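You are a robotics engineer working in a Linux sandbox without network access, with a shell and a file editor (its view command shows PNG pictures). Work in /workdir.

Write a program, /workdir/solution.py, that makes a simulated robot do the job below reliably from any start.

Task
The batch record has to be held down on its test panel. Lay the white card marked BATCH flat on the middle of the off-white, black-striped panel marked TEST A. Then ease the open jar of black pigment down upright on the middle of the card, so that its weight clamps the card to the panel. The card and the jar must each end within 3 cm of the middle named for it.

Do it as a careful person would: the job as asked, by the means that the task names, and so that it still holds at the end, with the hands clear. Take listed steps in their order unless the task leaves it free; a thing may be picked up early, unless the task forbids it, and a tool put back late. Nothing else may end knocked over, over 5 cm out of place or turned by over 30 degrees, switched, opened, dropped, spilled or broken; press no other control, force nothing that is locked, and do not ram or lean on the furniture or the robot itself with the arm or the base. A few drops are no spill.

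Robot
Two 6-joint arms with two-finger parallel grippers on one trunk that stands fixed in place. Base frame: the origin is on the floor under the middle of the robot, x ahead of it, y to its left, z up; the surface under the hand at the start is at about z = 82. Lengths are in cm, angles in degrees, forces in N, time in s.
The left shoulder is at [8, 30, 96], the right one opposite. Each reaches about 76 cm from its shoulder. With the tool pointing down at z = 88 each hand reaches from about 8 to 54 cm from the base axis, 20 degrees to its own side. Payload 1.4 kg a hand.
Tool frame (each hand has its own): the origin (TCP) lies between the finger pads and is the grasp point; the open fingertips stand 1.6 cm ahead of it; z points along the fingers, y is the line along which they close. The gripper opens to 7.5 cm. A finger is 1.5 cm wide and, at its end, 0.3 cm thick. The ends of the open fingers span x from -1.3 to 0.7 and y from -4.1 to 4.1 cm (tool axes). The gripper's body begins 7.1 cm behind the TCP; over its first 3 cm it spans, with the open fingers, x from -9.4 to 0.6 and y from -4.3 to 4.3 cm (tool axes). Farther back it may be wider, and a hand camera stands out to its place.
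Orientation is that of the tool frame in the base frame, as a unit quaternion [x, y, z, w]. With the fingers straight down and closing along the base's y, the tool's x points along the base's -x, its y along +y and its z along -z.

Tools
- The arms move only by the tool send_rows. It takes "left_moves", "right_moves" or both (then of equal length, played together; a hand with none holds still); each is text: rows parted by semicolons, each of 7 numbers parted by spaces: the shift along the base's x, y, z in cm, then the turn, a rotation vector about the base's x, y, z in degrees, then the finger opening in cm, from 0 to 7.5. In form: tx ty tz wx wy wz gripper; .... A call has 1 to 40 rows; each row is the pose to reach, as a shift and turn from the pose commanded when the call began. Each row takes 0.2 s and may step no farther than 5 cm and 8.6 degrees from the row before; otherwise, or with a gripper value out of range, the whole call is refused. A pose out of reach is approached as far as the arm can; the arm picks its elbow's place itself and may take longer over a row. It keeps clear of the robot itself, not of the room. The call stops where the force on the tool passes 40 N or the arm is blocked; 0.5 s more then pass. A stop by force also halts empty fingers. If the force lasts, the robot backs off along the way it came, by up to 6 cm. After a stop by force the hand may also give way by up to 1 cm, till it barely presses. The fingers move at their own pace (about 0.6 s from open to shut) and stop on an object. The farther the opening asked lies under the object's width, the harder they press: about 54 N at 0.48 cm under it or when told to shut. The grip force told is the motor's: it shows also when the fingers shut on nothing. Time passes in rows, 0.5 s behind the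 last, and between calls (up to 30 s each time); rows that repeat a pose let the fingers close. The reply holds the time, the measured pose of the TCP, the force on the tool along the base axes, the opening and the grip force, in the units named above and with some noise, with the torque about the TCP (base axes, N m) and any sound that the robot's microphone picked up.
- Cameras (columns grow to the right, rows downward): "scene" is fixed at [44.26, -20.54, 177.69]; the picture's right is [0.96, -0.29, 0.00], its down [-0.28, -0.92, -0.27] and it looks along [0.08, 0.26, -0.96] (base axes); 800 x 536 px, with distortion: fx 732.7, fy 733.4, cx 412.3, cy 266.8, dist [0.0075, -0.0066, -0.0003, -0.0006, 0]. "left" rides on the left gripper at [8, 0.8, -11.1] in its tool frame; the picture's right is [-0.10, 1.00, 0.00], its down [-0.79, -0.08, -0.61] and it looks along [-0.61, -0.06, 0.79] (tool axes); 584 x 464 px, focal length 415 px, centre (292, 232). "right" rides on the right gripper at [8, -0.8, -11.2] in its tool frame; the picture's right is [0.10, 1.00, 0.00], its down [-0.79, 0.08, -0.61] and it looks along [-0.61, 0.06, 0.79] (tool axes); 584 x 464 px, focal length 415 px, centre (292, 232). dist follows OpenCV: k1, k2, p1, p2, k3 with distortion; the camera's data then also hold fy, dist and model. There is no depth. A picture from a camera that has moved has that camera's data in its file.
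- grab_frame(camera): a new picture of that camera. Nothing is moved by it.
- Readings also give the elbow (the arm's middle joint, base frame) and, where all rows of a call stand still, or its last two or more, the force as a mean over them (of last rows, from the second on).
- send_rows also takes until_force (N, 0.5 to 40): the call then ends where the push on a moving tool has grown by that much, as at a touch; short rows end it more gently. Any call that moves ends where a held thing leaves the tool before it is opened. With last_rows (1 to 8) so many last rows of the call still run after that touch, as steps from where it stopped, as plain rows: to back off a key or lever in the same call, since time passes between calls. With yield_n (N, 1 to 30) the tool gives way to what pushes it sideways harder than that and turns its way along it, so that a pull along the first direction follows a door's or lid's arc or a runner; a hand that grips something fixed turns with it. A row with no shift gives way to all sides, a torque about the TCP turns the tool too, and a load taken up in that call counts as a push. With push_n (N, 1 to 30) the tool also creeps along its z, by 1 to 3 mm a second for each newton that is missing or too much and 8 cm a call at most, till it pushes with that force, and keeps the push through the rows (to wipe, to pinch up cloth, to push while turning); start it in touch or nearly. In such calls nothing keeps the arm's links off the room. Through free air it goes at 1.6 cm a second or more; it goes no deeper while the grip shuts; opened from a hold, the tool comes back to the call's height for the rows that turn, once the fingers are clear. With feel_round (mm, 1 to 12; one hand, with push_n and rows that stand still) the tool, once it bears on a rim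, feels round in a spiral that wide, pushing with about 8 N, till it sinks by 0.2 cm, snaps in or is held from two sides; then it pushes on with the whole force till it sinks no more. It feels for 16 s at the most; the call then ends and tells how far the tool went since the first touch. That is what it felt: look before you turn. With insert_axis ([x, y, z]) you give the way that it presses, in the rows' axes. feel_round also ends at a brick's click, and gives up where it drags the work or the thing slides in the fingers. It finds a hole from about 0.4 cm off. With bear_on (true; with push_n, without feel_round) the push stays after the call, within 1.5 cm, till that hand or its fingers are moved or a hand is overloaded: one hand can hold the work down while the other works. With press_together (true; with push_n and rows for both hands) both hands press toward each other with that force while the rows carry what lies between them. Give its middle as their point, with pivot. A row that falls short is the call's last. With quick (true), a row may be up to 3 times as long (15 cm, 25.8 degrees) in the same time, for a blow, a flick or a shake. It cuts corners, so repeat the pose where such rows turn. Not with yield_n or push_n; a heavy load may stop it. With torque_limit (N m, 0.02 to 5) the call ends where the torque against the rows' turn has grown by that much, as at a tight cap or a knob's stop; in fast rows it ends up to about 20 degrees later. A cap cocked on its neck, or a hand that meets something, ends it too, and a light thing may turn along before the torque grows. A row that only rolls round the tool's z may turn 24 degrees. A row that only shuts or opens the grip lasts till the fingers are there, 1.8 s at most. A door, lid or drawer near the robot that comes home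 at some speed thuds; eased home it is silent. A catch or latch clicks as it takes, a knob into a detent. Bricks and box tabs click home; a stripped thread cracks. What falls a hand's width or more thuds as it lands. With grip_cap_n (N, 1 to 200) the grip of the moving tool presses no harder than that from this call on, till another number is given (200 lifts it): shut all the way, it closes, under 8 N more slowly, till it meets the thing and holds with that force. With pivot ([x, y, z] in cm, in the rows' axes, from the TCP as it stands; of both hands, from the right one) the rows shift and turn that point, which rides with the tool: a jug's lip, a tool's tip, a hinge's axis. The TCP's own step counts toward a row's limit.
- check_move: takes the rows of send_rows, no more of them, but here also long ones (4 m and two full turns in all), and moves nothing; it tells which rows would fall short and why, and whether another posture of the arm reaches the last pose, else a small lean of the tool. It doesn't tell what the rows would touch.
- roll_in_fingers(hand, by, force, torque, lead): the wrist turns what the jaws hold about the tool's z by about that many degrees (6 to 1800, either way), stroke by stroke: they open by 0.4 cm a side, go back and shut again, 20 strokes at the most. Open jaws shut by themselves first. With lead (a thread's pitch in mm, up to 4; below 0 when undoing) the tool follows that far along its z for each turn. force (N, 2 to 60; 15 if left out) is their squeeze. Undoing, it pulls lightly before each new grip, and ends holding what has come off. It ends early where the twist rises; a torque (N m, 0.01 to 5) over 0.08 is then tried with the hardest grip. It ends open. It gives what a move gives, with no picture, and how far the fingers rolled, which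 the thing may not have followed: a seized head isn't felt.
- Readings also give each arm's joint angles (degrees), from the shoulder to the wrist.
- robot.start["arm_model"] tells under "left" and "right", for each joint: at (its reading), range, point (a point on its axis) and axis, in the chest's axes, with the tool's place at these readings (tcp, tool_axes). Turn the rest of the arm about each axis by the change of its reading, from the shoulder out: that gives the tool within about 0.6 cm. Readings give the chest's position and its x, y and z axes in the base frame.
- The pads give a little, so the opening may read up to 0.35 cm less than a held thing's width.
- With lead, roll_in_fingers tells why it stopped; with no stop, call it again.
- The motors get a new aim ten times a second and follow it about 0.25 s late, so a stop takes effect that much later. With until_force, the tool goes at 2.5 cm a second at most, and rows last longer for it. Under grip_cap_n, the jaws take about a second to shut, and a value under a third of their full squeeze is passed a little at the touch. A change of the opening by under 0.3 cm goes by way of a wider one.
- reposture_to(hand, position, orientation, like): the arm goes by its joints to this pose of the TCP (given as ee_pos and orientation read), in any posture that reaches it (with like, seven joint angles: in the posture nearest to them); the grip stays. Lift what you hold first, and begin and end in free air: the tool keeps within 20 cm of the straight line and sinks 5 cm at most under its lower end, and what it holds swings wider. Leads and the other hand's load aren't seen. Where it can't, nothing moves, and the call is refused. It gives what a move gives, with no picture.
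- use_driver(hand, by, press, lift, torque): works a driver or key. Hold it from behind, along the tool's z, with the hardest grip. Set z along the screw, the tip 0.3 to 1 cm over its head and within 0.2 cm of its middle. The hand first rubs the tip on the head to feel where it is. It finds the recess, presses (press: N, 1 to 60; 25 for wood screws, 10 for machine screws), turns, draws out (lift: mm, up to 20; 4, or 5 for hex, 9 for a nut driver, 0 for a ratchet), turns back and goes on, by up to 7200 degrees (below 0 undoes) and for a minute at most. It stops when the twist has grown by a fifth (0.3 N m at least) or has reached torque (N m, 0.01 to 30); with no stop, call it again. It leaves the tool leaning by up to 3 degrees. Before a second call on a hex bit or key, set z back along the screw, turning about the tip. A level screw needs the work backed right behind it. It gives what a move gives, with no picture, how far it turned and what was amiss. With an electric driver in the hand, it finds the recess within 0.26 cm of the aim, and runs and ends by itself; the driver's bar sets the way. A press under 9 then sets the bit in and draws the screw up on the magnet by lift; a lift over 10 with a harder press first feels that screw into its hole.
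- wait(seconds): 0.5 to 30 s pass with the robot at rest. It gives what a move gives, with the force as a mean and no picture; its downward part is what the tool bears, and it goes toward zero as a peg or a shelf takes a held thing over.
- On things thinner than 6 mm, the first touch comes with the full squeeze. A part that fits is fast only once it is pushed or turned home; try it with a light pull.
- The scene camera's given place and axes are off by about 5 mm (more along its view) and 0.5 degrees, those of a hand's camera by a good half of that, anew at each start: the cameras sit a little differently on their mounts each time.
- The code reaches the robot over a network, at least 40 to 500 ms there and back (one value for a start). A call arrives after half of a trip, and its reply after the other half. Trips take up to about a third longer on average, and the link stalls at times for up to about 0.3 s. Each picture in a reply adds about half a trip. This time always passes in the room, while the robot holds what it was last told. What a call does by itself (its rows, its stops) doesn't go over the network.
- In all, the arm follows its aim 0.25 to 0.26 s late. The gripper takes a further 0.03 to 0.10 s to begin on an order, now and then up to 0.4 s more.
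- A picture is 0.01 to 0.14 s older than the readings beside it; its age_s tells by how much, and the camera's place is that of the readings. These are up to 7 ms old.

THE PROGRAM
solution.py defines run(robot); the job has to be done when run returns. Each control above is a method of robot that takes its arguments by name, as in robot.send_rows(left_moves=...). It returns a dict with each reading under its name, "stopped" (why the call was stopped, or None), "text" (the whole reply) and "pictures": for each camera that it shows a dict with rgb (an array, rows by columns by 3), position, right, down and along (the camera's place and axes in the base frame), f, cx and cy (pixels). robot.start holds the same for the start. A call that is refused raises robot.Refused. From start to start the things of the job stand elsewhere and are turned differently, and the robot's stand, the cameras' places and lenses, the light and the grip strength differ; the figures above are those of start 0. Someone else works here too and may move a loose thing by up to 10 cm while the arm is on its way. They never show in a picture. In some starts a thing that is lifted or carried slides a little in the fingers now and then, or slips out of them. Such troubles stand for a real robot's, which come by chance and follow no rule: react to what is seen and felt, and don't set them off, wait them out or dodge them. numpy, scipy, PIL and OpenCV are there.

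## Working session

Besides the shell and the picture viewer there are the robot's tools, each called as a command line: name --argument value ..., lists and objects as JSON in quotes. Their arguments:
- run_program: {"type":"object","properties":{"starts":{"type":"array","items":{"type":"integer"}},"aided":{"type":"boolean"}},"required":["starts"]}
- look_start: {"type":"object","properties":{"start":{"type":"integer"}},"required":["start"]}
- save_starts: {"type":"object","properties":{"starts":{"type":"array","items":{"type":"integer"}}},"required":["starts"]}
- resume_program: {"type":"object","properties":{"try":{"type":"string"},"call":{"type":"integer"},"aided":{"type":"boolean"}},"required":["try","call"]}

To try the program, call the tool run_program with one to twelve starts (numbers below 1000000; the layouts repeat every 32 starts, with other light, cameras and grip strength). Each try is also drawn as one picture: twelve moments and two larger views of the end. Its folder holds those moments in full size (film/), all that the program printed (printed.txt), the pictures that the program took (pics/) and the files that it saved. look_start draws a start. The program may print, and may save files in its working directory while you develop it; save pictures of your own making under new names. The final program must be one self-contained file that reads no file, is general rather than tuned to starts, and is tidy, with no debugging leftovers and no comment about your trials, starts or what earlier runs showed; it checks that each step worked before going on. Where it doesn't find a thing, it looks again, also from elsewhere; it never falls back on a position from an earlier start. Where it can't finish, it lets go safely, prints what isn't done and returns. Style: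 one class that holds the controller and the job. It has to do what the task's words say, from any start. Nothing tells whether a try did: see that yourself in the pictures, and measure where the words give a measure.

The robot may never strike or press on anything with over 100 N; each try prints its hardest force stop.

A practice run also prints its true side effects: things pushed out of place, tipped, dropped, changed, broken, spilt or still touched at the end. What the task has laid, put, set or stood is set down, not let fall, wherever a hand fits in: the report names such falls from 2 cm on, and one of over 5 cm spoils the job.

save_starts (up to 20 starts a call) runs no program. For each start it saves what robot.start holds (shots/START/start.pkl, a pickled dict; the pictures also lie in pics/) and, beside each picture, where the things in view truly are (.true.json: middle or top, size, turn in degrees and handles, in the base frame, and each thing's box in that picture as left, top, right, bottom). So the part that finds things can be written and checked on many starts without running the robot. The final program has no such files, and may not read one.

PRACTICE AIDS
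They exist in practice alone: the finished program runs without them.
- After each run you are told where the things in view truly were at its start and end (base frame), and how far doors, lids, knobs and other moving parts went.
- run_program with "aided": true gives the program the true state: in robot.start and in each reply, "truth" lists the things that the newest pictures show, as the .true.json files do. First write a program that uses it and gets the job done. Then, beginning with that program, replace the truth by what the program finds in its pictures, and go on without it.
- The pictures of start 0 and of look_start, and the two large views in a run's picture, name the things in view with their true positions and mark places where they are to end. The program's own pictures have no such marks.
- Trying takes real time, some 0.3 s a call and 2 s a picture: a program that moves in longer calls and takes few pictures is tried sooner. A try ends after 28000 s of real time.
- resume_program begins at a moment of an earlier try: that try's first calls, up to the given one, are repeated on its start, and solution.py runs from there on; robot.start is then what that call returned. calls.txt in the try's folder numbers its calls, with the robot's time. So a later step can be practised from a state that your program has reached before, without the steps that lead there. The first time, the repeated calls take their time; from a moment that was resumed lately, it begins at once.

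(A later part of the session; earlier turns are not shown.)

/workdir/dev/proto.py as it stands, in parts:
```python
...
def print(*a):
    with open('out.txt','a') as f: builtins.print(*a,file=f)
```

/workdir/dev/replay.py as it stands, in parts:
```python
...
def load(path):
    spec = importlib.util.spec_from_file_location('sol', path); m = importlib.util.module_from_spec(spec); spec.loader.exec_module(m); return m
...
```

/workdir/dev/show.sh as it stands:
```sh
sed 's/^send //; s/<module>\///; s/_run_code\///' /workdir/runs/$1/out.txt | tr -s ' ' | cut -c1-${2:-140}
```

run_program --starts '[32,971,53,47]'

```text
start 32: the program ran to its end; ended at 125 s after 52 calls; force stops 0; side effects: none; picture: runs/014_start32/film.png
truly, at the start (base frame, cm): batch board middle [58.0, 7.0, 93.6], turned -90.0 degrees; test panel middle [51.8, -11.4, 82.3], turned -17.0 degrees; pigment jar middle [65.1, -15.2, 84.3], turned -35.0 degrees; lid drawer middle [56.0, 30.0, 70.3], slid to 0.0 (shut 0.0, open 36.0); pigment jar middle [66.0, -23.7, 84.3], turned 85.0 degrees; stock carton middle [58.0, 7.0, 87.7], turned -90.0 degrees; pigment jar middle [69.8, -27.9, 84.3], turned 170.0 degrees; pigment jar middle [69.4, -19.0, 84.3], turned -70.0 degrees; grinding plate middle [73.0, 24.0, 82.5], turned -88.0 degrees; pigment jar middle [73.0, -23.3, 84.3], turned -110.0 degrees; pigment jar middle [73.8, -31.8, 84.3], turned -50.0 degrees; pigment jar middle [70.2, -12.9, 84.3], turned -170.0 degrees; pigment jar middle [74.7, -17.2, 84.3], turned -80.0 degrees; pigment jar middle [77.1, -27.2, 84.3], turned -70.0 degrees; pigment jar middle [78.5, -21.7, 84.3], turned -150.0 degrees; pigment jar middle [80.2, -31.8, 84.3], turned 10.0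 degrees
truly, at the end (base frame, cm): batch board middle [51.5, -11.4, 82.7], turned -108.0 degrees; test panel middle [51.8, -11.4, 82.3], turned -17.0 degrees; pigment jar middle [51.6, -11.6, 85.2], turned -35.0 degrees; kitchen scale tare button middle [62.6, -67.0, 83.9], slid to -0.0 (shut 0.0, open 0.2)
truly, parts that move: lid drawer slides from 0 (shut) to 360 (open) mm: 0 at the start, 0 to 0 on the way, 0 at the end; kitchen scale tare button slides from 0 (shut) to 2 (open) mm: -0 at the start, -0 to -0 on the way, -0 at the end
Done: the card lies 0.3 cm from the panel's middle, the jar 0.7 cm from the card's.

start 971: the program ran to its end; ended at 326 s after 133 calls; force stops 0; side effects: none; picture: runs/014_start971/film.png
truly, at the start (base frame, cm): batch board middle [58.0, 7.0, 93.6], turned -90.0 degrees; test panel middle [48.2, 10.5, 82.3], turned 180.0 degrees; pigment jar middle [65.1, -15.2, 84.3], turned -35.0 degrees; pigment jar middle [66.0, -23.7, 84.3], turned 85.0 degrees; stock carton middle [58.0, 7.0, 87.7], turned -90.0 degrees; pigment jar middle [69.8, -27.9, 84.3], turned 170.0 degrees; pigment jar middle [69.4, -19.0, 84.3], turned -70.0 degrees; pigment jar middle [73.0, -23.3, 84.3], turned -110.0 degrees; grinding plate middle [73.0, 24.0, 82.5], turned -88.0 degrees; pigment jar middle [73.8, -31.8, 84.3], turned -50.0 degrees; pigment jar middle [70.2, -12.9, 84.3], turned -170.0 degrees; pigment jar middle [74.7, -17.2, 84.3], turned -80.0 degrees; pigment jar middle [77.1, -27.2, 84.3], turned -70.0 degrees; pigment jar middle [78.5, -21.7, 84.3], turned -150.0 degrees; test panel middle [68.5, 57.0, 82.3], turned -94.0 degrees; pigment jar middle [80.2, -31.8, 84.3], turned 10.0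 degrees
truly, at the end (base frame, cm): batch board middle [47.3, 20.7, 82.8], turned -89.0 degrees; test panel middle [48.0, 13.5, 82.3], turned 178.0 degrees; pigment jar middle [48.3, 11.8, 85.0], turned -26.0 degrees; paper drawer middle [56.0, -70.0, 70.3], slid to 0.0 (shut 0.0, open 36.0)
truly, parts that move: lid drawer slides from 0 (shut) to 360 (open) mm: 0 at the start, 0 to 0 on the way, 0 at the end; paper drawer slides from 0 (shut) to 360 (open) mm: 0 at the start, 0 to 0 on the way, 0 at the end
Setback: cannot find the panel.
Setback: cannot find the panel.
Setback: cannot find the panel.
Setback: cannot find the panel.
Not done: the card is not seen to lie on the middle of the panel.
Not done: the jar is not seen to stand on the middle of the card.

start 53: the program ran to its end; ended at 120 s after 49 calls; force stops 0; side effects: none; picture: runs/014_start53/film.png
truly, at the start (base frame, cm): batch board middle [58.0, 2.0, 93.6], turned -90.0 degrees; test panel middle [48.9, -22.7, 82.3], turned 138.0 degrees; pigment jar middle [65.1, -20.2, 84.3], turned -35.0 degrees; lid drawer middle [56.0, 25.0, 70.3], slid to 0.0 (shut 0.0, open 36.0); pigment jar middle [66.0, -28.7, 84.3], turned 85.0 degrees; pigment jar middle [69.8, -32.9, 84.3], turned 170.0 degrees; pigment jar middle [69.4, -24.0, 84.3], turned -70.0 degrees; pigment jar middle [70.2, -17.9, 84.3], turned -170.0 degrees; stock carton middle [58.0, 2.0, 87.7], turned -90.0 degrees; pigment jar middle [73.0, -28.3, 84.3], turned -110.0 degrees; pigment jar middle [73.8, -36.8, 84.3], turned -50.0 degrees; grinding plate middle [73.0, 19.0, 82.5], turned -88.0 degrees; pigment jar middle [74.7, -22.2, 84.3], turned -80.0 degrees; test panel middle [68.5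, 52.0, 82.3], turned -94.0 degrees; pigment jar middle [77.1, -32.2, 84.3], turned -70.0 degrees; pigment jar middle [75.8, -16.4, 84.3], turned 170.0 degrees
truly, at the end (base frame, cm): batch board middle [48.3, -23.0, 82.7], turned -135.0 degrees; test panel middle [48.9, -22.7, 82.3], turned 138.0 degrees; pigment jar middle [48.3, -23.1, 85.2], turned -35.0 degrees; kitchen scale tare button middle [62.6, -72.0, 83.9], slid to -0.0 (shut 0.0, open 0.2)
truly, parts that move: lid drawer slides from 0 (shut) to 360 (open) mm: 0 at the start, 0 to 0 on the way, 0 at the end; kitchen scale tare button slides from 0 (shut) to 2 (open) mm: -0 at the start, -0 to -0 on the way, -0 at the end
Done: the card lies 0.7 cm from the panel's middle, the jar 0.2 cm from the card's.

start 47: the program ran to its end; ended at 115 s after 51 calls; force stops 0; side effects: none; picture: runs/014_start47/film.png
truly, at the start (base frame, cm): batch board middle [63.0, 22.0, 93.6], turned -90.0 degrees; test panel middle [44.2, -14.6, 82.3], turned 149.0 degrees; pigment jar middle [70.1, -0.2, 84.3], turned -35.0 degrees; stock carton middle [63.0, 22.0, 87.7], turned -90.0 degrees; lid drawer middle [61.0, 45.0, 70.3], slid to 0.0 (shut 0.0, open 36.0); kitchen scale tare button middle [67.6, -52.0, 83.9], slid to -0.0 (shut 0.0, open 0.2); paper drawer middle [61.0, -55.0, 70.3], slid to 0.0 (shut 0.0, open 36.0); pigment jar middle [71.0, -8.7, 84.3], turned 85.0 degrees; pigment jar middle [74.8, -12.9, 84.3], turned 170.0 degrees; grinding plate middle [78.0, 39.0, 82.5], turned -88.0 degrees; kitchen scale middle [76.5, -47.0, 82.9], turned -93.0 degrees; pigment jar middle [78.8, -16.8, 84.3], turned -50.0 degrees; pigment jar middle [74.4, -4.0, 84.3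], turned -70.0 degrees; pigment jar middle [78.0, -8.3, 84.3], turned -110.0 degrees
truly, at the end (base frame, cm): batch board middle [43.6, -14.6, 82.7], turned -116.0 degrees; test panel middle [44.2, -14.3, 82.3], turned 149.0 degrees; pigment jar middle [43.9, -14.5, 85.2], turned -35.0 degrees; kitchen scale tare button middle [67.6, -52.0, 83.9], slid to -0.0 (shut 0.0, open 0.2)
truly, parts that move: lid drawer slides from 0 (shut) to 360 (open) mm: 0 at the start, 0 to 0 on the way, 0 at the end; kitchen scale tare button slides from 0 (shut) to 2 (open) mm: -0 at the start, -0 to -0 on the way, -0 at the end; paper drawer slides from 0 (shut) to 360 (open) mm: 0 at the start, 0 to 0 on the way, 0 at the end
Done: the card lies 0.7 cm from the panel's middle, the jar 0.5 cm from the card's.
```

```bash
cd /workdir && sh dev/show.sh 014_start971 150 | head -130
```

```text
survey/park/travel 1.9 l [39.77 29.94 96.94] h150 d89 r151 lag[ 0.01 -0.04 -0.66] gap 7.5 Fz -2.4 
survey/park/travel 5.5 l [ 28.09 55.02 103.79] h49 d71 r1 lag[ 0.09 0.02 -0.21] gap 7.5 Fz 1.4 
survey/park/travel 7.4 r [ 39.71 -30.17 96.81] h157 d89 r157 lag[-0.07 -0.04 -0.67] gap 7.5 Fz -2.6 
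survey/park/travel 11.2 r [ 28.04 -54.96 103.84] h-48 d70 r-1 lag[ 0.04 0.04 -0.16] gap 7.5 Fz 3.0 
find_jar True [ 63.62 -15.75 82. ]@0 27
 search BATCH from [55. 0. 93.7]@0 -> [56.77 6.56 92.57]@-90 [0.96 0.43 0.38]
 search BATCH from [55. 0. 82.2]@0 -> [56.84 6.42 92.12]@-90 [0.95 0.37 0.35]
find_card True [56.61 6.89 93.7 ]@-90
 search TEST A from [55. 0. 82.6]@0 -> [46.75 10.46 82.6 ]@179 [0.92 0.58 0.36]
find_panel True [46.75 10.46 82.6 ]@179
card_step/pinch_card/set_gap 15.0 r [ 28.02 -54.98 103.83] h-48 d70 r0 lag[ 0.02 0.02 -0.17] gap 1.0 Fz 0.6 
sight_in/look_at/travel 20.9 r [ 52.72 3.07 104.97] h74 d30 r89 lag[-0.02 -0.25 0.45] gap 1.0 Fz -3.4 
sight_in/look_at/travel 25.7 r [ 35.67 -9.89 100.35] h36 d70 r1 lag[ 0.24 0.15 -0.15] gap 1.0 Fz 2.0 
calibrate [-1.06 -0.85 -0.12 -3.85 0.18 0.55]
sight_in/look_at/travel 30.7 r [ 52.49 3.37 104.74] h74 d30 r90 lag[-0.3 -0. 0.22] gap 1.0 Fz -2.4 
 search BATCH from [56.61 6.89 93.7 ]@-90 -> [57.33 7.14 94.2 ]@-91 [0.92 0.92 0.38]
 search BATCH from [56.61 6.89 82.2 ]@-90 -> [69.59 19.04 74.53]@84 [0.3 0.28 0.21]
find_card True [57.33 7.14 94.2 ]@-91
card_step/pinch_card/set_gap 33.3 r [ 52.53 3.4 104.73] h74 d30 r90 lag[-0.26 0.03 0.21] gap 3.5 Fz -2.3 
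card_step/pinch_card/travel 38.2 r [54.4 -3.72 94.84] h74 d-0 r89 lag[0.09 0.17 0.67] gap 3.5 Fz 2.3 
pinch_card/settle/nudge 39.3 r [54.24 -3.91 94.14] h74 d-0 r89 lag[0.06 0.19 0.7 ] gap 3.5 Fz 2.2 
card_step/pinch_card/go 41.1 r [55.57 0.69 94.72] h74 d-1 r89 lag[-0.15 -0.23 0.53] gap 3.5 Fz 2.2 
pinch_card/settle/nudge 42.1 r [55.74 0.88 93.91] h74 d-0 r90 lag[-0.07 -0.23 0.34] gap 3.5 Fz 1.7 
pinch_card/take/set_gap 44.5 r [55.81 0.91 94.01] h74 d-1 r89 lag[-0.01 -0.2 0.44] gap 0.12 Fz -0.2 
card_step/pinch_card/go 46.4 r [55.84 0.85 96.82] h74 d0 r90 lag[ 0.14 -0.07 -0.85] gap 0.12 Fz -1.8 
lay_card/look_at/travel 50.6 r [40.22 7.02 98.19] h74 d40 r91 lag[ 0.18 0.2 -0.33] gap 0.12 Fz -0.5 
find_again/look_past/travel 54.5 r [37.92 9.11 91.39] h74 d17 r90 lag[0.37 0.03 0.41] gap 0.12 Fz 1.9 
 search TEST A from [46.75 10.46 82.6 ]@179 -> [46.7 10.47 82.6 ]@179 [0.94 0.94 0.59]
find_panel True [46.7 10.47 82.6 ]@179
 search BATCH from [39.45 15.11 89.54]@-91 -> [38.62 14.84 89.68]@-88 [0.94 0.94 0.47]
card_step/lay_card/travel 57.0 r [45.65 5.13 91.34] h71 d17 r90 lag[-0.18 0.23 0.48] gap 0.12 Fz 0.3 
card_step/lay_card/go 59.0 r [45.75 5.11 87.14] h71 d17 r90 lag[-0.08 0.21 0.28] gap 0.12 Fz 1.5 
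lay_card/settle/nudge 59.8 r [45.93 4.8 86.97] h71 d17 r90 lag[0.07 0.17 0.42] gap 0.12 Fz 2.1 
card_step/lay_card/set_gap 62.3 r [45.9 4.82 87.02] h71 d17 r90 lag[0.04 0.19 0.47] gap 2.96 Fz 1.6 
card_step/lay_card 66.3 r [44.42 1.27 85.01] h71 d43 r91 lag[-0.1 0.14 -0.68] gap 2.96 Fz -1.6 
survey/park/travel 68.0 r [44.2 1.29 93.01] h72 d43 r92 lag[-0.24 -0.04 -0.98] gap 2.96 Fz -2.8 
survey/park/travel 73.6 r [ 28.21 -54.88 103.69] h-47 d70 r1 lag[ 0.19 0.14 -0.23] gap 2.96 Fz 1.6 
find_jar True [ 63.62 -15.62 82. ]@0 27
 search BATCH from [46.91 10.48 93.7 ]@-91 -> [46.12 10.18 80.85]@-95 [0.92 0.41 0.26]
 search BATCH from [46.91 10.48 82.2 ]@-91 -> [46.13 10.07 80.32]@-95 [0.92 0.92 0.37]
find_card True [46.06 10.61 82.8 ]@-95
 search TEST A from [46.7 10.47 82.6 ]@179 -> [46.66 10.27 82.6 ]@179 [0.87 0.26 0.19]
find_panel True [46.66 10.27 82.6 ]@179
jar_step/pick_jar/set_gap 76.8 r [ 28.2 -54.88 103.71] h-47 d70 r1 lag[ 0.18 0.14 -0.21] gap 7.5 Fz 0.3 
sight_in/look_at/travel 81.7 r [ 48.09 -14.68 95.06] h-6 d70 r0 lag[-0.28 -0.16 0.18] gap 7.5 Fz -0.8 
calibrate [-1.55 -0.65 -0.04 -3.36 1.64 0.67]
find_again/look_past/travel 84.9 r [ 54.32 -15.08 88.72] h-6 d48 r0 lag[-0.05 -0.14 -0.71] gap 7.5 Fz -0.3 
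find_jar True [ 63.62 -15.75 82. ]@0 27
jar_step/pick_jar/travel 86.6 r [ 58.14 -15.1 86.69] h-6 d47 r0 lag[-0.24 0.08 0.27] gap 7.5 Fz 1.0 
jar_step/pick_jar/go 89.0 r [ 63.36 -15.51 84.94] h-6 d46 r0 lag[0. 0.19 0.53] gap 7.5 Fz 0.4 
pick_jar/settle/nudge 89.8 r [ 63.45 -15.7 84.87] h-6 d46 r0 lag[0.13 0.2 0.9 ] gap 7.5 Fz 1.2 
pick_jar/settle/nudge 90.7 r [ 63.3 -15.73 84.38] h-6 d46 r0 lag[0.11 0.19 0.77] gap 7.5 Fz 1.8 
pick_jar/take/set_gap 92.8 r [ 63.39 -15.72 84.41] h-6 d46 r0 lag[0.2 0.2 0.8] gap 5.32 Fz 1.0 
jar_step/pick_jar/go 94.8 r [ 61.57 -15.81 87. ] h-7 d49 r-1 lag[-0.28 -0.26 -1.45] gap 5.32 Fz -2.2 
jar_step/pick_jar/nudge 95.7 r [ 61.45 -15.82 87.21] h-7 d49 r-1 lag[-0.39 -0.27 -1.74] gap 5.32 Fz -2.0 
find_again/look_past/travel 99.5 r [45.76 1.33 87.39] h3 d47 r-1 lag[ 0.02 -0.27 -0.71] gap 4.96 Fz -1.4 
 search BATCH from [46.06 10.61 93.7 ]@-95 -> [45.86 11.37 82.47]@-96 [0.93 0.4 0.37]
 search BATCH from [46.06 10.61 82.2 ]@-95 -> [45.86 11.41 82.7 ]@-96 [0.93 0.93 0.38]
find_card True [45.86 11.44 82.8 ]@-96
 search TEST A from [46.66 10.27 82.6 ]@179 -> [64.85 18.41 82.6 ]@180 [0.36 0.33 0.31]
find_panel False [46.66 10.27 82.6 ]@179
jar_step/stand_jar/travel 102.8 r [45.53 11.27 88.32] h5 d47 r1 lag[ 0. -0.15 0.25] gap 4.96 Fz -1.5 
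stand_jar/touch_down/go 104.8 r [46.02 11.67 88.06] h5 d44 r1 lag[0.49 0.24 2.41] gap 4.96 Fz 7.4 
stand_jar/touch_down/nudge 105.7 r [46.06 11.7 88.02] h4 d44 r1 lag[0.52 0.27 2.72] gap 4.96 Fz 8.6 
stand_jar/touch_down/nudge 106.5 r [46.13 11.69 88.01] h4 d44 r1 lag[0.6 0.26 3.06] gap 4.96 Fz 6.8 
stand_jar/touch_down/nudge 107.3 r [46.3 11.72 88. ] h5 d43 r2 lag[0.77 0.28 3.41] gap 4.96 Fz 8.3 
jar_step/stand_jar/set_gap 109.8 r [45.58 11.48 85.35] h4 d46 r1 lag[0.05 0.06 0.73] gap 7.44 Fz 1.5 
jar_step/stand_jar/go 111.8 r [44.24 11.2 92.42] h4 d47 r-1 lag[ 0.04 -0.2 -1.3 ] gap 7.44 Fz -1.8 
survey/park/travel 118.7 r [ 28.21 -55.16 103.72] h-49 d70 r-1 lag[ 0.2 -0.14 -0.2 ] gap 7.44 Fz 2.2 
find_jar True [46.86 11.46 82.8 ]@0 27
 search BATCH from [45.86 11.44 93.7 ]@-96 -> [45.97 20.42 81.42]@-89 [0.95 0.35 0.28]
 search BATCH from [45.86 11.44 82.2 ]@-96 -> [45.97 20.41 81.41]@-89 [0.94 0.31 0.24]
find_card True [45.94 20.51 82.2 ]@-89
 search TEST A from [46.66 10.27 82.6 ]@179 -> [46.45 11.18 82.6 ]@177 [0.39 0.31 0.21]
find_panel False [46.66 10.27 82.6 ]@179
 search TEST A from [55. 0. 82.6]@0 -> [64.87 18.51 82.6 ]@-177 [0.37 0.36 0.34]
find_panel False [46.66 10.27 82.6 ]@179
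 search TEST A from [46.66 10.27 82.6 ]@179 -> [46.45 11.11 82.6 ]@177 [0.4 0.31 0.22]
find_panel False [46.66 10.27 82.6 ]@179
 search TEST A from [55. 0. 82.6]@0 -> [64.87 18.51 82.6 ]@-177 [0.37 0.36 0.33]
find_panel False [46.66 10.27 82.6 ]@179
views/look_at/travel 124.7 l [ 26.53 36.57 103.39] h15 d70 r-0 lag[0.25 0.25 0.11] gap 7.5 Fz 0.4 
calibrate [-1.29 0.19 0.07 -1.65 -0.38 1.24]
 search TEST A from [46.66 10.27 82.6 ]@179 -> [65.49 19.48 82.6 ]@-30 [0.38 0.34 0.31]
find_panel False [46.66 10.27 82.6 ]@179
 search TEST A from [55. 0. 82.6]@0 -> [82.94 4.26 82.6 ]@58 [0.48 0.47 0.45]
find_panel False [46.66 10.27 82.6 ]@179
views/look_at/travel 129.5 l [ 42.86 27.95 103.34] h-6 d70 r-1 lag[-0.26 0.17 0.07] gap 7.5 Fz -2.8 
calibrate [-1.37 0.23 -0.07 -1.47 0.31 1.25]
 search TEST A from [46.66 10.27 82.6 ]@179 -> [64.58 12.55 82.6 ]@176 [0.34 0.26 0.22]
find_panel False [46.66 10.27 82.6 ]@179
 search TEST A from [55. 0. 82.6]@0 -> [109.65 11.9 82.6 ]@-8 [0.5 0.38 0.37]
find_panel False [46.66 10.27 82.6 ]@179
views/look_at/travel 133.8 l [ 27.77 22.83 103.37] h-21 d70 r-0 lag[ 0.15 -0.03 0.11] gap 7.5 Fz 1.8 
calibrate [-1.39 0.27 -0.03 -1.23 0.63 1.15]
 search TEST A from [46.66 10.27 82.6 ]@179 -> [62.68 18.78 82.6 ]@-11 [0.59 0.5 0.47]
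find_panel False [46.66 10.27 82.6 ]@179
 search TEST A from [55. 0. 82.6]@0 -> [60.94 15.34 82.6 ]@79 [0.47 0.38 0.31]
find_panel False [46.66 10.27 82.6 ]@179
views/look_at/travel 139.0 l [ 41.96 10.6 103.47] h-30 d70 r-0 lag[-0.09 0.14 0.2 ] gap 7.5 Fz -1.5 
calibrate [-1.34 0.43 -0.1 -0.94 1.04 1.18]
 search TEST A from [46.66 10.27 82.6 ]@179 -> [61.13 17.03 82.6 ]@84 [0.3 0.27 0.23]
find_panel False [46.66 10.27 82.6 ]@179
 search TEST A from [55. 0. 82.6]@0 -> [64.9 18.52 82.6 ]@-176 [0.35 0.31 0.29]
find_panel False [46.66 10.27 82.6 ]@179
views/park/travel 145.5 l [ 28.07 54.97 103.95] h48 d71 r0 lag[ 0.08 -0.04 -0.04] gap 7.5 Fz 1.8 
views/look_at/travel 148.6 r [ 26.6 -36.49 103.31] h-15 d70 r-0 lag[ 0.19 -0.21 0.14] gap 7.44 Fz 2.0 
calibrate [-1.88 -0.09 -0.18 -1.24 2.74 0.52]
 search TEST A from [46.66 10.27 82.6 ]@179 -> [46.66 10.27 82.6 ]@179 [0. 0. 0.]
find_panel False [46.66 10.27 82.6 ]@179
 search TEST A from [55. 0. 82.6]@0 -> [ 84.15 -39.57 82.6 ]@105 [0.35 0.35 0.31]
find_panel False [46.66 10.27 82.6 ]@179
views/look_at/travel 153.2 r [ 43.13 -27.82 103.18] h5 d70 r0 lag[-0.1 -0.12 -0.01] gap 7.44 Fz -2.0 
calibrate [-1.66 -0.41 -0.09 -2.51 2.18 0.52]
 search TEST A from [46.66 10.27 82.6 ]@179 -> [63.18 1.03 82.6 ]@-4 [0.19 0.19 0.16]
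find_panel False [46.66 10.27 82.6 ]@179
 search TEST A from [55. 0. 82.6]@0 -> [ 78.67 -51.87 82.6 ]@174 [0.48 0.34 0.34]
find_panel False [46.66 10.27 82.6 ]@179
views/look_at/travel 157.9 r [ 27.77 -22.82 103.27] h20 d70 r-0 lag[ 0.1 -0.08 0.08] gap 7.44 Fz 2.4 
calibrate [-1.42 -0.71 -0.19 -3.13 1.23 0.51]
 search TEST A from [46.66 10.27 82.6 ]@179 -> [40.88 11.64 82.6 ]@90 [0.47 0.32 0.24]
find_panel False [46.66 10.27 82.6 ]@179
 search TEST A from [55. 0. 82.6]@0 -> [106.13 -1.52 82.6 ]@-87 [0.32 0.32 0.24]
find_panel False [46.66 10.27 82.6 ]@179
views/look_at/travel 162.9 r [ 42.02 -10.47 103.44] h30 d69 r-0 lag[-0.08 -0.13 0.26] gap 7.44 Fz -4.6 
calibrate [-1.23 -0.82 -0.15 -3.51 0.78 0.55]
 search TEST A from [46.66 10.27 82.6 ]@179 -> [41.25 11.76 82.6 ]@89 [0.46 0.45 0.26]
find_panel False [46.66 10.27 82.6 ]@179
 search TEST A from [55. 0. 82.6]@0 -> [87.62 7.1 82.6 ]@-71 [0.44 0.44 0.38]
find_panel False [46.66 10.27 82.6 ]@179
```

View /workdir/runs/014_start971/film.png

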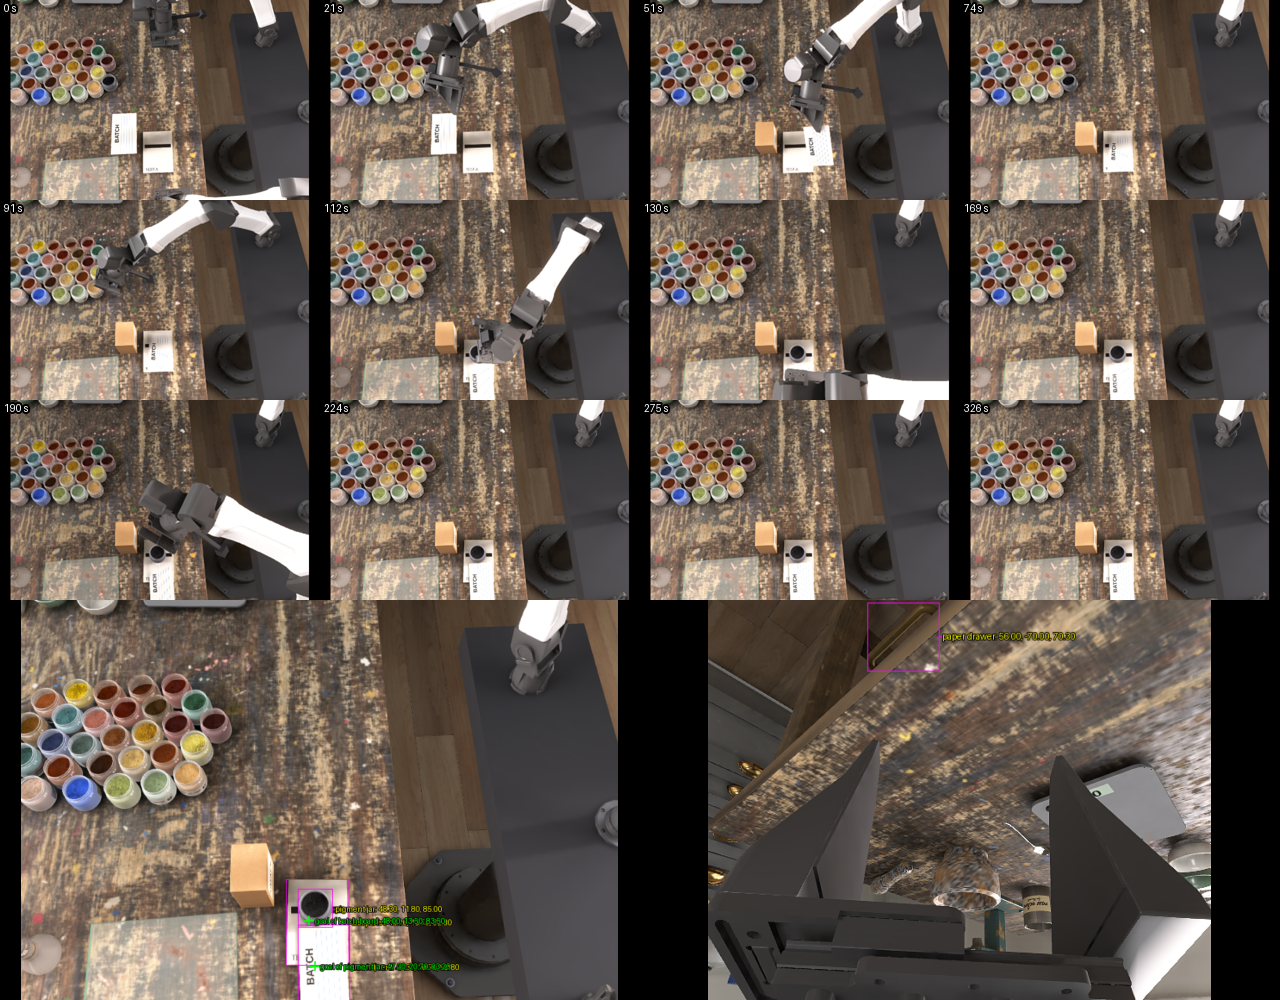

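```bash
cd /workdir && python3 dev/t2.py 008 009 010 014 | cut -c1-150; cat dev/tvis.py; cat dev/tstack.py; cat dev/replay.py; python3 - <<'E'
import pickle
log=pickle.load(open('/workdir/runs/014_start971/log.pkl','rb'))
for r in log[1:]:
    if 'time_s' in r and 92<r['time_s']<106: print(r['time_s'], list(r['pictures']), r.get('right_finger_gap'), r.get('right_finger_force'), r.get('right_wrist_force'), r.get('right_wrist_torque'))
E
```

```text
008_start0     Y-YYYY grip [ 0.1  0.5]  -1 0.96  take z 84.9 touch -0.08 n4 open [ 0.  -0.  -0.1] gap 5.2 5.2 
008_start1     Y-Y    grip [ 0.9 -0.6]  -3 0.98  take z 85.0 touch -0.04 n4 open [ 0. -0.  0.] gap 5.15 5.15 
008_start2     YYYYYY grip [ 0.1  0.2]  -2 0.97  take z 85.0 touch -0.04 n3 open [-0.1 -0.  -0.2] gap 5.17 5.17 
008_start3     Y-Y    grip [-0.  -0.3]  -1 0.97  take z 84.9 touch  0.06 n4 open [-0.  -0.1 -0.3] gap 5.16 5.16 
008_start4     YYYYYY  
008_start5     Y-YYYY grip [ 0.3 -0.2]  -1 0.95  take z 84.9 touch -0.26 n4 open [-0.2 -0.1 -0.5] gap 5.16 5.16 
009_start10    Y-Y    grip [ 0.1  0.6]  -2 0.98  take z 84.7 touch -0.01 n4 open [-0.1 -0.1 -0.2] gap 5.15 5.07 
009_start11    Y-YYYY grip [-0.4  0.2]  -1 0.97  
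009_start12    Y--    grip [ 0.1  1. ]   0 0.98  take z 85.0 touch  0.50 n3 open [-0.5 -0.  -0.9] gap 5.17 5.1 
009_start13    -YY    grip [-0.5 -0.2]   0 0.94  take z 84.8 touch -0.03 n4 open [ 0. -0.  0.] gap 5.25 5.25 
009_start14    Y-Y    grip [-0.2  0.3]   0 0.98  take z 85.1 touch -0.17 n4 open [-0.1  0.1 -0.2] gap 5.2 5.2 
009_start15    YYY    grip [-0.5 -0.2]   2 0.98  take z 85.8 touch  0.29 n4 open [ 0.   0.1 -0.4] gap 4.98 4.98 
009_start16    --Y    grip [-0.4  1.3]   0 0.92  take z 84.9 touch  0.12 n4 open [-0.3 -0.1 -0.6] gap 5.18 5.18 
009_start4     Y-Y    grip [ 0.1  0.6]  -3 0.96  
009_start6     Y-     grip [ 0.9 -0.8]  -4 0.92  
009_start7     YYY    grip [-0.2  0.1]  -1 0.97  take z 85.1 touch  0.05 n2 open [-0.  0. -0.] gap 5.08 5.08 
009_start8     Y-Y    grip [-0.1  0.9]   0 0.97  take z 85.1 touch  1.12 n3 open [-0.3 -0.2 -1. ] gap 5.08 4.93 
009_start9     Y-Y    grip [ 0.2 -0.1]  -2 0.98  take z 85.2 touch -0.00 n4 open [ 0. -0.  0.] gap 5.15 5.15 
010_start17    Y-Y    grip [ 0.3  0. ]   0 0.98  take z 85.0 touch -0.16 n4 open [ 0.   0.  -0.1] gap 5.16 5.16 
010_start18    Y--    grip [ 0.4  0.3]  -1 0.97  take z 85.2 touch -0.11 n4 open [-0.1 -0.  -0.4] gap 5.07 5.07 
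010_start19    Y-Y    grip [ 0.9 -0.2]   0 0.98  take z 85.0 touch -0.08 n4 open [-0.1  0.  -0.2] gap 5.2 5.2 
010_start20    YYY    grip [ 0.   0.1]   0 0.98  take z 84.8 touch -0.27 n4 open [-0.3 -0.1 -0.6] gap 5.21 5.21 
010_start21    YYYY    
010_start3204  YYY    grip [ 0.3  0.3]  -3 0.92  take z 85.1 touch  0.33 n3 open [-0.1  0.  -0.2] gap 5.18 5.17 
010_start3206  YYY    grip [ 0.2 -0.2]  -1 0.98  take z 85.0 touch -0.01 n4 open [ 0.   0.   0.1] gap 5.19 5.19 
010_start3211  --YYYY grip [-0.1 -0.3]   5 0.82  take z 84.8 touch -0.80 n17 open [-0.2 -0.1 -0.4] gap 5.16 5.08 
014_start32    YYY    grip [ 0.2  0.2]  -1 0.97  take z 84.2 touch -0.09 n6 open [-0.1 -0.1 -0.5] gap 5.19 5.19 
014_start47    YYY    grip [-0.6  0.5]  -1 0.96  take z 86.7 touch  0.22 n4 open [-0.1  0.2 -0.8] gap 4.85 4.83 
014_start53    YYY    grip [ 0.4  0.1]  -1 0.95  take z 84.5 touch -0.08 n5 open [-0.1  0.  -0.3] gap 5.18 5.18 
014_start971   -Y--YY grip [-0.8 -0.3]   3 0.94  take z 84.4 touch  2.79 n4 open [-0.7 -0.2 -2.7] gap 5.32 4.96 
from replay import *
import cv2, glob, json
from multiprocessing import Pool
cv2.setNumThreads(1)
m = load(sys.argv[1]); m._log = lambda *a: None
def one(d):
    st = pickle.load(open(d + '/start.pkl', 'rb')); job = m.BatchJob(Fake([st]))
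    v = m.hiding(job.scene, [s for h in m.HANDS for s in job.arm_solids(h, job.tool(h))], 8)
    T = json.load(open(d + '/pics/000_scene.true.json'))['things']
    get = lambda n, f=lambda t: True: next((m.pose([*t['centre'][:2], t['foot_top_z'][1]], m.turn(m.Z, t['yaw'])) for t in T if t['name'] == n and f(t)), None)
    card, A, jar = get('batch board'), get('test panel', lambda t: t['centre'][1] < 40), get('pigment jar')
    r = dict(n=int(d[6:]))
    cs = m.search_sheet(v, 'BATCH', m.pose([55,0,93.7]), 50, 4)
    r['c_true'] = max([s for s, p in cs if m.apart(p, card) < 4], default=0); r['c_false'] = max([s for s, p in cs if m.apart(p, card) >= 4], default=0); r['c_z'] = cs[0][1][2,3] - 93.7
    r['c_low'] = max([s for s, p in m.search_sheet(v, 'BATCH', m.pose([55,0,84]), 50, 4) if m.apart(p, card) < 4], default=0)
    job.find_card(v, m.pose([55,0,88]), 50); r['c_err'] = m.apart(job.card, card) if job.card is not None else 99
    job.find_jar(v, m.pose([55,0,82]), 50); r['j_err'] = m.apart(job.jar, jar) if job.jar is not None else 99
    tj = np.array([t['centre'] for t in T if t['name'] == 'pigment jar'])[1:]
    near = tj[np.linalg.norm(tj[:, :2] - jar[:2, 3], axis=1) < 9.5]
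    r['nb_err'] = max([np.linalg.norm(job.other_jars[:, :2] - q[:2], axis=1).min(initial=99) for q in near], default=0)
    r['ghosts'] = sum(q[0] < jar[0,3] - 3 or (q[1] > jar[1,3] + 10 and q[0] < jar[0,3] + 5) for q in job.other_jars)
    v2 = m.hiding(v, job.covers('jar', 'card', 'carton'), 2)
    ps = m.search_sheet(v2, 'TEST A', m.pose([55,0,82.6]), 50)
    B = m.pose(m.place(card) + [10.5, 50, -11.1], m.turn(m.Z, -94))
    same = lambda p, q: q is not None and np.linalg.norm(m.apply(p, 4*m.Y) - m.apply(q, 4*m.Y)) < 3
    for name, P in (('A', A), ('B', B)):
        if P is not None and m.in_sight(v2, m.apply(P, m.grid(5,7,1))).mean() > 0.9:
            ok = [(s, p) for s, p in ps if same(p, P)]
            r['p_' + name] = ok[0][0] if ok else 0
            if ok: r['lead_' + name] = m.letter_lead(v2, ok[0][1])
    r['p_false'] = max([s for s, p in ps if not same(p, A) and not same(p, B)], default=0)
    r['p_far'] = max([s for s, p in ps if A is not None and m.apart(p, A) > 9 and m.apart(p, B) > 9], default=0)
    return r
R = Pool(2).map(one, sorted(glob.glob('shots/*')))
for k in ('c_true','c_low','c_false','c_z','c_err','j_err','p_A','p_false','p_far','lead_A','lead_B'):
    x = sorted((r[k], r['n']) for r in R if k in r); f = lambda z: ' '.join(f"{a:.2f}({n})" for a, n in z)
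    print(k.ljust(8), len(x), f(x[:4]), f'.. {x[len(x)//2][0]:.2f} ..', f(x[-4:]))
# surveys of finished runs: bare, card laid, jar stood
from replay import *
import cv2, glob
from multiprocessing import Pool
cv2.setNumThreads(1)
m = load('solution.py'); m._log = lambda *a: None
def one(f):
    log = pickle.load(open(f, 'rb')); now = log[0]; S = []
    for r in log[1:]:
        if 'left_ee_pos' in r: now = r
        elif 'scene' in r['pictures'] and abs(now['left_ee_pos'][1]) > 53 and abs(now['right_ee_pos'][1]) > 53: S.append((now, r))
    if 'Done' not in open(f.replace('log.pkl', 'printed.txt')).read(): return ''
    job = m.BatchJob(Fake(log)); out = f[5:-8].ljust(14); before = None
    for now, r in S[:3]:
        job.now = now; job.robot = Fake([None, r]); v = job.look('scene')
        job.find_jar(v, m.WORK, 50)
        if job.card is not None and m.apart(job.jar, job.card) < 4:
            pts = m.grid(9, 9, 0.3) + m.place(job.card)
            new, old = (m.sample(m.softened(e, m.place(job.card), 0.3), m.project(e, pts)) for e in (v, before))
            w = m.in_sight(m.hiding(v, job.covers('jar'), 4), pts)
            out += f" same {m.detail(new, w, 4) @ m.detail(old, w, 4):.2f} cardfit {m.search_sheet(m.hiding(v, job.covers('jar'), 3), 'BATCH', job.card, 12, 4)[0][0]:.2f}"
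        else:
            job.find_card(v, m.WORK, 50); out += f" card {m.fit_sheet(v, 'BATCH', job.card)[0]:.2f}"
        job.find_panel(v, m.WORK if job.panel is None else job.panel, 50 if job.panel is None else 12)
        s = m.search_sheet(m.hiding(v, job.covers('jar','card','carton'), 2), 'TEST A', job.panel, 12)
        out += f" panel {s[0][0]:.2f}/{max([a for a, p in s if m.apart(p, job.panel) > 1], default=0):.2f} |"; before = v
    return out
print('\n'.join(filter(None, Pool(2).map(one, sorted(sum([glob.glob(f'runs/{p}*/log.pkl') for p in sys.argv[1:]], []))))))
"""Replay a log through the run's own solution to get at the internal state."""
import sys, pickle, importlib.util, numpy as np, os
def load(path):
    spec = importlib.util.spec_from_file_location('sol', path); m = importlib.util.module_from_spec(spec); spec.loader.exec_module(m); return m
class End(BaseException): pass
class Fake:
    class Refused(Exception): pass
    def __init__(s, log, stop=None): s.log = log; s.start = log[0]; s.i = 0; s.stop = stop or len(log)
    def __getattr__(s, n):
        def f(**k):
            s.i += 1
            if s.i >= s.stop: raise End
            return s.log[s.i]
        return f
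def replay(folder, stop=None, sol=None):
    folder = os.path.abspath(folder)
    m = load(sol or folder + '/solution.py'); m._log = lambda *a: None
    log = pickle.load(open(folder + '/log.pkl', 'rb'))
    job = m.BatchJob(Fake(log, stop))
    try: job.run()
    except End: pass
    return m, job, log
92.8 [] 5.32 55.6 [-2.6, 0.6, 1.0] [-0.05, 0.01, -0.02]
94.8 [] 5.32 56.4 [2.7, -0.5, -2.2] [0.04, -0.05, 0.07]
95.7 [] 5.32 56.1 [1.3, 0.3, -2.0] [0.04, -0.03, 0.05]
99.5 [] 4.96 56.3 [2.6, 1.9, -1.4] [0.08, -0.04, 0.04]
102.8 [] 4.96 55.9 [-6.8, -12.6, -1.5] [0.09, 0.0, 0.07]
104.8 [] 4.96 56.0 [2.8, 4.3, 7.4] [-0.18, 0.26, 0.05]
105.7 [] 4.96 56.0 [0.0, 0.8, 8.6] [-0.23, 0.29, 0.04]
```

```bash
cd /workdir && sh dev/show.sh 014_start47 150 | sed -n '/jar_step/,$p' | grep -v search
```

```text
jar_step/pick_jar/set_gap 68.8 l [ 28.38 55.16 103.81] h48 d70 r-0 lag[ 0.36 0.17 -0.1 ] gap 7.5 Fz 2.1 
sight_in/look_at/travel 74.4 l [52.53 3.86 93.12] h-12 d60 r-0 lag[-0.09 -0.06 0.23] gap 7.5 Fz 1.3 
calibrate [-1.08 0.6 -0.55 3.81 1.67 -2.21]
find_again/look_past/travel 78.2 l [57.53 1.29 89.81] h-12 d32 r0 lag[ 0.05 0.13 -0.84] gap 7.5 Fz 0.1 
find_jar True [69.62 -0.12 82. ]@0 24
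jar_step/pick_jar/travel 80.9 l [64.46 0.76 88.46] h-12 d30 r-0 lag[-0.03 -0.18 0.85] gap 7.5 Fz 0.8 
pick_jar/settle/nudge 82.0 l [64.48 0.95 87.93] h-12 d30 r-0 lag[ 0.01 -0.21 1.08] gap 7.5 Fz 2.8 
jar_step/pick_jar/go 84.3 l [69.43 -0.32 86.27] h-12 d30 r-0 lag[ 0.05 -0.21 0.65] gap 7.5 Fz 0.2 
pick_jar/settle/nudge 85.4 l [69.16 -0.02 84.8 ] h-12 d31 r-0 lag[-0.11 -0.18 -0.27] gap 7.5 Fz 0.9 
pick_jar/settle/nudge 86.5 l [69.35 -0.03 85.85] h-12 d31 r-0 lag[-0.1 -0.14 -0.11] gap 7.5 Fz 0.0 
pick_jar/take/set_gap 88.7 l [69.52 -0.09 86.72] h-12 d31 r-0 lag[ 0.06 -0.19 0.77] gap 4.85 Fz 1.3 
jar_step/pick_jar/go 90.6 l [67.74 0.48 88.13] h-12 d32 r0 lag[-0.13 0.25 -1.52] gap 4.85 Fz -1.3 
jar_step/pick_jar/nudge 91.5 l [67.7 0.5 88.33] h-12 d33 r0 lag[-0.17 0.27 -1.83] gap 4.85 Fz -2.4 
find_again/look_past/travel 94.0 l [52.53 3.08 90.54] h-12 d32 r1 lag[ 0.04 0.17 -1.05] gap 4.85 Fz -1.2 
find_card True [ 42.76 -14.47 82.8 ]@-116
find_panel True [ 43.39 -14.17 82.6 ]@149
jar_step/stand_jar/travel 98.3 l [ 42.37 -14.17 89.8 ] h-12 d31 r-0 lag[-0.12 0.26 0.25] gap 4.85 Fz -0.8 
stand_jar/touch_down/go 100.5 l [ 42.5 -14.45 87.78] h-12 d31 r-0 lag[ 0.01 -0.02 0.63] gap 4.85 Fz 1.7 
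stand_jar/touch_down/nudge 101.3 l [ 42.57 -14.55 87.75] h-13 d30 r-1 lag[ 0.08 -0.11 0.96] gap 4.83 Fz 2.9 
stand_jar/touch_down/nudge 102.2 l [ 42.61 -14.61 87.74] h-13 d30 r-1 lag[ 0.12 -0.17 1.3 ] gap 4.83 Fz 4.0 
stand_jar/touch_down/nudge 103.1 l [ 42.74 -14.69 87.74] h-13 d30 r-1 lag[ 0.25 -0.25 1.66] gap 4.83 Fz 4.4 
jar_step/stand_jar/set_gap 105.4 l [ 42.65 -14.52 86.92] h-12 d30 r-1 lag[ 0.16 -0.08 0.83] gap 7.47 Fz 1.3 
jar_step/stand_jar/go 107.5 l [ 40.89 -14.02 93.63] h-12 d31 r0 lag[-0.07 0.15 -1.25] gap 7.47 Fz -1.5 
survey/park/travel 114.8 l [ 28.26 55.15 103.72] h50 d70 r2 lag[ 0.25 0.16 -0.21] gap 7.47 Fz 0.5 
find_jar True [ 43.2 -14.6 82.8]@0 24
find_card False [ 42.76 -14.47 82.8 ]@-116
find_panel True [ 43.39 -14.2 82.6 ]@149
cpu 8.838172392
```

View /workdir/runs/014_start47/film.png

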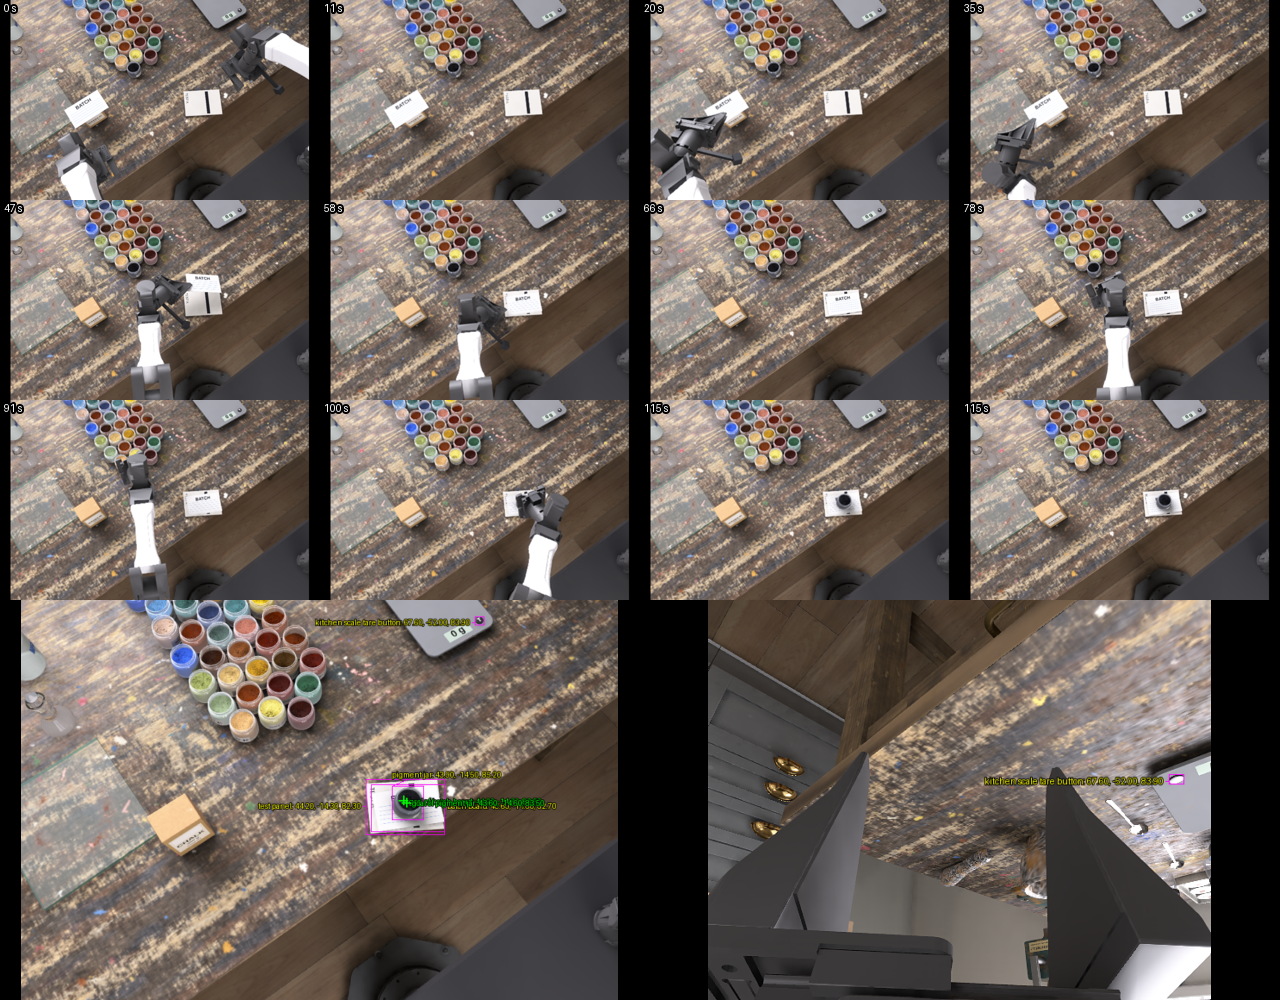

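```bash
cd /workdir && python3 - <<'E'
import pickle
log=pickle.load(open('/workdir/runs/014_start47/log.pkl','rb'))
for r in log[1:]:
    if 'time_s' in r and 78<r['time_s']<92: print(r['time_s'], r.get('left_ee_pos'), r.get('left_joint angles'), r.get('left_wrist_force'))
print(log[0]['arm_model']['left']['range'])
E
sh dev/show.sh 009_start15 150 | sed -n '/pick_jar/,$p' | grep -v search | head -14; for r in 014_start32 014_start53; do sh dev/show.sh $r 150 | grep -A12 'pick_jar/travel' | grep pick_jar; done
```

```text
78.2 [58.39, 0.83, 90.78] [32.7, 39.0, 0.0, 87.8, -5.7, 107.0, 14.5] [4.8, -2.3, 0.1]
80.9 [65.33, 0.4, 89.52] [29.2, 53.4, 0.0, 66.9, -2.0, 104.1, 12.1] [-6.5, 2.8, 0.8]
82.0 [65.35, 0.59, 88.99] [29.1, 53.6, 0.0, 67.6, -2.8, 104.0, 12.1] [0.4, -0.5, 2.8]
84.3 [70.32, -0.62, 87.36] [27.8, 71.5, 0.0, 36.9, 9.6, 102.9, 11.6] [-9.6, 5.1, 0.2]
85.4 [70.07, -0.34, 85.87] [27.6, 71.9, 0.0, 38.7, 8.6, 102.8, 11.5] [7.0, -4.6, 0.9]
86.5 [70.25, -0.34, 86.93] [27.5, 71.5, 0.0, 37.4, 9.8, 102.7, 11.5] [-6.2, 3.7, 0.0]
88.7 [70.41, -0.39, 87.81] [27.5, 72.1, 0.0, 34.1, 12.4, 102.7, 11.5] [0.5, -1.2, 1.3]
90.6 [68.65, 0.15, 89.18] [27.8, 65.1, 0.0, 43.4, 12.2, 102.8, 11.5] [-0.9, 1.9, -1.3]
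91.5 [68.61, 0.17, 89.37] [27.8, 64.9, 0.0, 43.3, 12.7, 102.8, 11.5] [9.1, -4.5, -2.4]
[[-148.0, 173.0], [-88.0, 118.0], [0.0, 0.0], [2.0, 175.0], [-88.0, 88.0], [2.0, 178.0], [-118.0, 118.0]]
pick_jar/set_gap 68.4 l [ 28.28 55.13 103.67] h48 d70 r-0 lag[ 0.27 0.13 -0.25] gap 7.5 Fz 1.0 
pick_jar/look_at/travel 74.1 l [53.03 4.28 93.21] h-12 d60 r0 lag[-0.28 0.14 0.3 ] gap 7.5 Fz -2.4 
calibrate [-0.29 1.03 -0.73 3.28 2.38 -2.28]
pick_jar/look_past/travel 78.1 l [58.2 1.57 89.64] h-12 d32 r0 lag[ 0.08 0.15 -1. ] gap 7.5 Fz -0.2 
find_jar True [70.25 0.12 82. ]@0 27
pick_jar/travel 81.0 l [65.09 1.01 88.33] h-12 d30 r-0 lag[-0.05 -0.19 0.7 ] gap 7.5 Fz 0.9 
pick_jar/settle/nudge 82.2 l [65.21 1.2 87.93] h-12 d30 r-0 lag[ 0.1 -0.22 0.93] gap 7.5 Fz 2.0 
pick_jar/go 84.6 l [69.97 -0.1 86.36] h-12 d30 r-0 lag[-0.05 -0.26 0.74] gap 7.5 Fz -0.3 
pick_jar/settle/nudge 85.8 l [70.03 0.18 85.85] h-12 d30 r-0 lag[ 0.03 -0.26 0.89] gap 7.5 Fz 1.5 
pick_jar/take/set_gap 88.0 l [70.04 0.21 85.83] h-12 d30 r-0 lag[ 0.04 -0.23 0.87] gap 4.98 Fz 1.5 
pick_jar/go 90.2 l [68.44 0.68 87.92] h-12 d32 r1 lag[-0.07 0.18 -1.73] gap 4.98 Fz -1.8 
pick_jar/nudge 91.2 l [68.28 0.78 88.33] h-12 d32 r0 lag[-0.23 0.28 -1.83] gap 4.98 Fz -2.1 
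stand_jar/look_past/travel 96.6 l [ 37.95 -11.37 89.93] h-12 d30 r-0 lag[ 0.11 -0.07 0.37] gap 4.98 Fz 2.3 
find_card True [ 43.23 -14.36 82.79]@-114
jar_step/pick_jar/travel 88.8 r [ 60.87 -13.62 86.76] h-12 d47 r0 lag[-0.12 0.04 0.34] gap 7.5 Fz 0.0 
jar_step/pick_jar/go 91.3 r [ 65.92 -14.61 85.17] h-12 d46 r0 lag[0.06 0.1 0.73] gap 7.5 Fz 0.4 
pick_jar/settle/nudge 92.6 r [ 65.92 -14.62 84.86] h-12 d46 r0 lag[0.15 0.17 1.09] gap 7.5 Fz 0.7 
pick_jar/settle/nudge 93.7 r [ 65.74 -14.74 84.27] h-12 d46 r0 lag[0.05 0.12 0.87] gap 7.5 Fz 1.6 
pick_jar/take/set_gap 96.0 r [ 65.81 -14.65 84.19] h-12 d46 r0 lag[0.12 0.2 0.79] gap 5.19 Fz 1.5 
jar_step/pick_jar/go 98.4 r [ 64.38 -14.64 87.18] h-12 d48 r-1 lag[-0.05 -0.25 -1.22] gap 5.19 Fz -1.5 
jar_step/pick_jar/travel 87.1 r [ 60.83 -20.29 87. ] h-6 d47 r-0 lag[-0.15 0.03 0.5 ] gap 7.51 Fz -0.2 
pick_jar/settle/nudge 88.2 r [ 60.9 -20.25 86.56] h-6 d47 r-0 lag[-0.23 0.09 0.56] gap 7.51 Fz 1.3 
jar_step/pick_jar/go 90.7 r [ 65.93 -20.68 85.1 ] h-6 d46 r0 lag[-0.02 0.17 0.6 ] gap 7.51 Fz 1.0 
pick_jar/settle/nudge 92.0 r [ 65.94 -20.78 84.5 ] h-6 d46 r-0 lag[-0.02 0.23 0.6 ] gap 7.51 Fz 1.5 
pick_jar/take/set_gap 94.3 r [ 65.98 -20.87 84.48] h-6 d47 r0 lag[0.02 0.14 0.58] gap 5.18 Fz 1.1 
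jar_step/pick_jar/go 96.6 r [ 64.37 -20.88 87.16] h-7 d48 r-1 lag[-0.09 -0.19 -1.34] gap 5.18 Fz -1.6 
```

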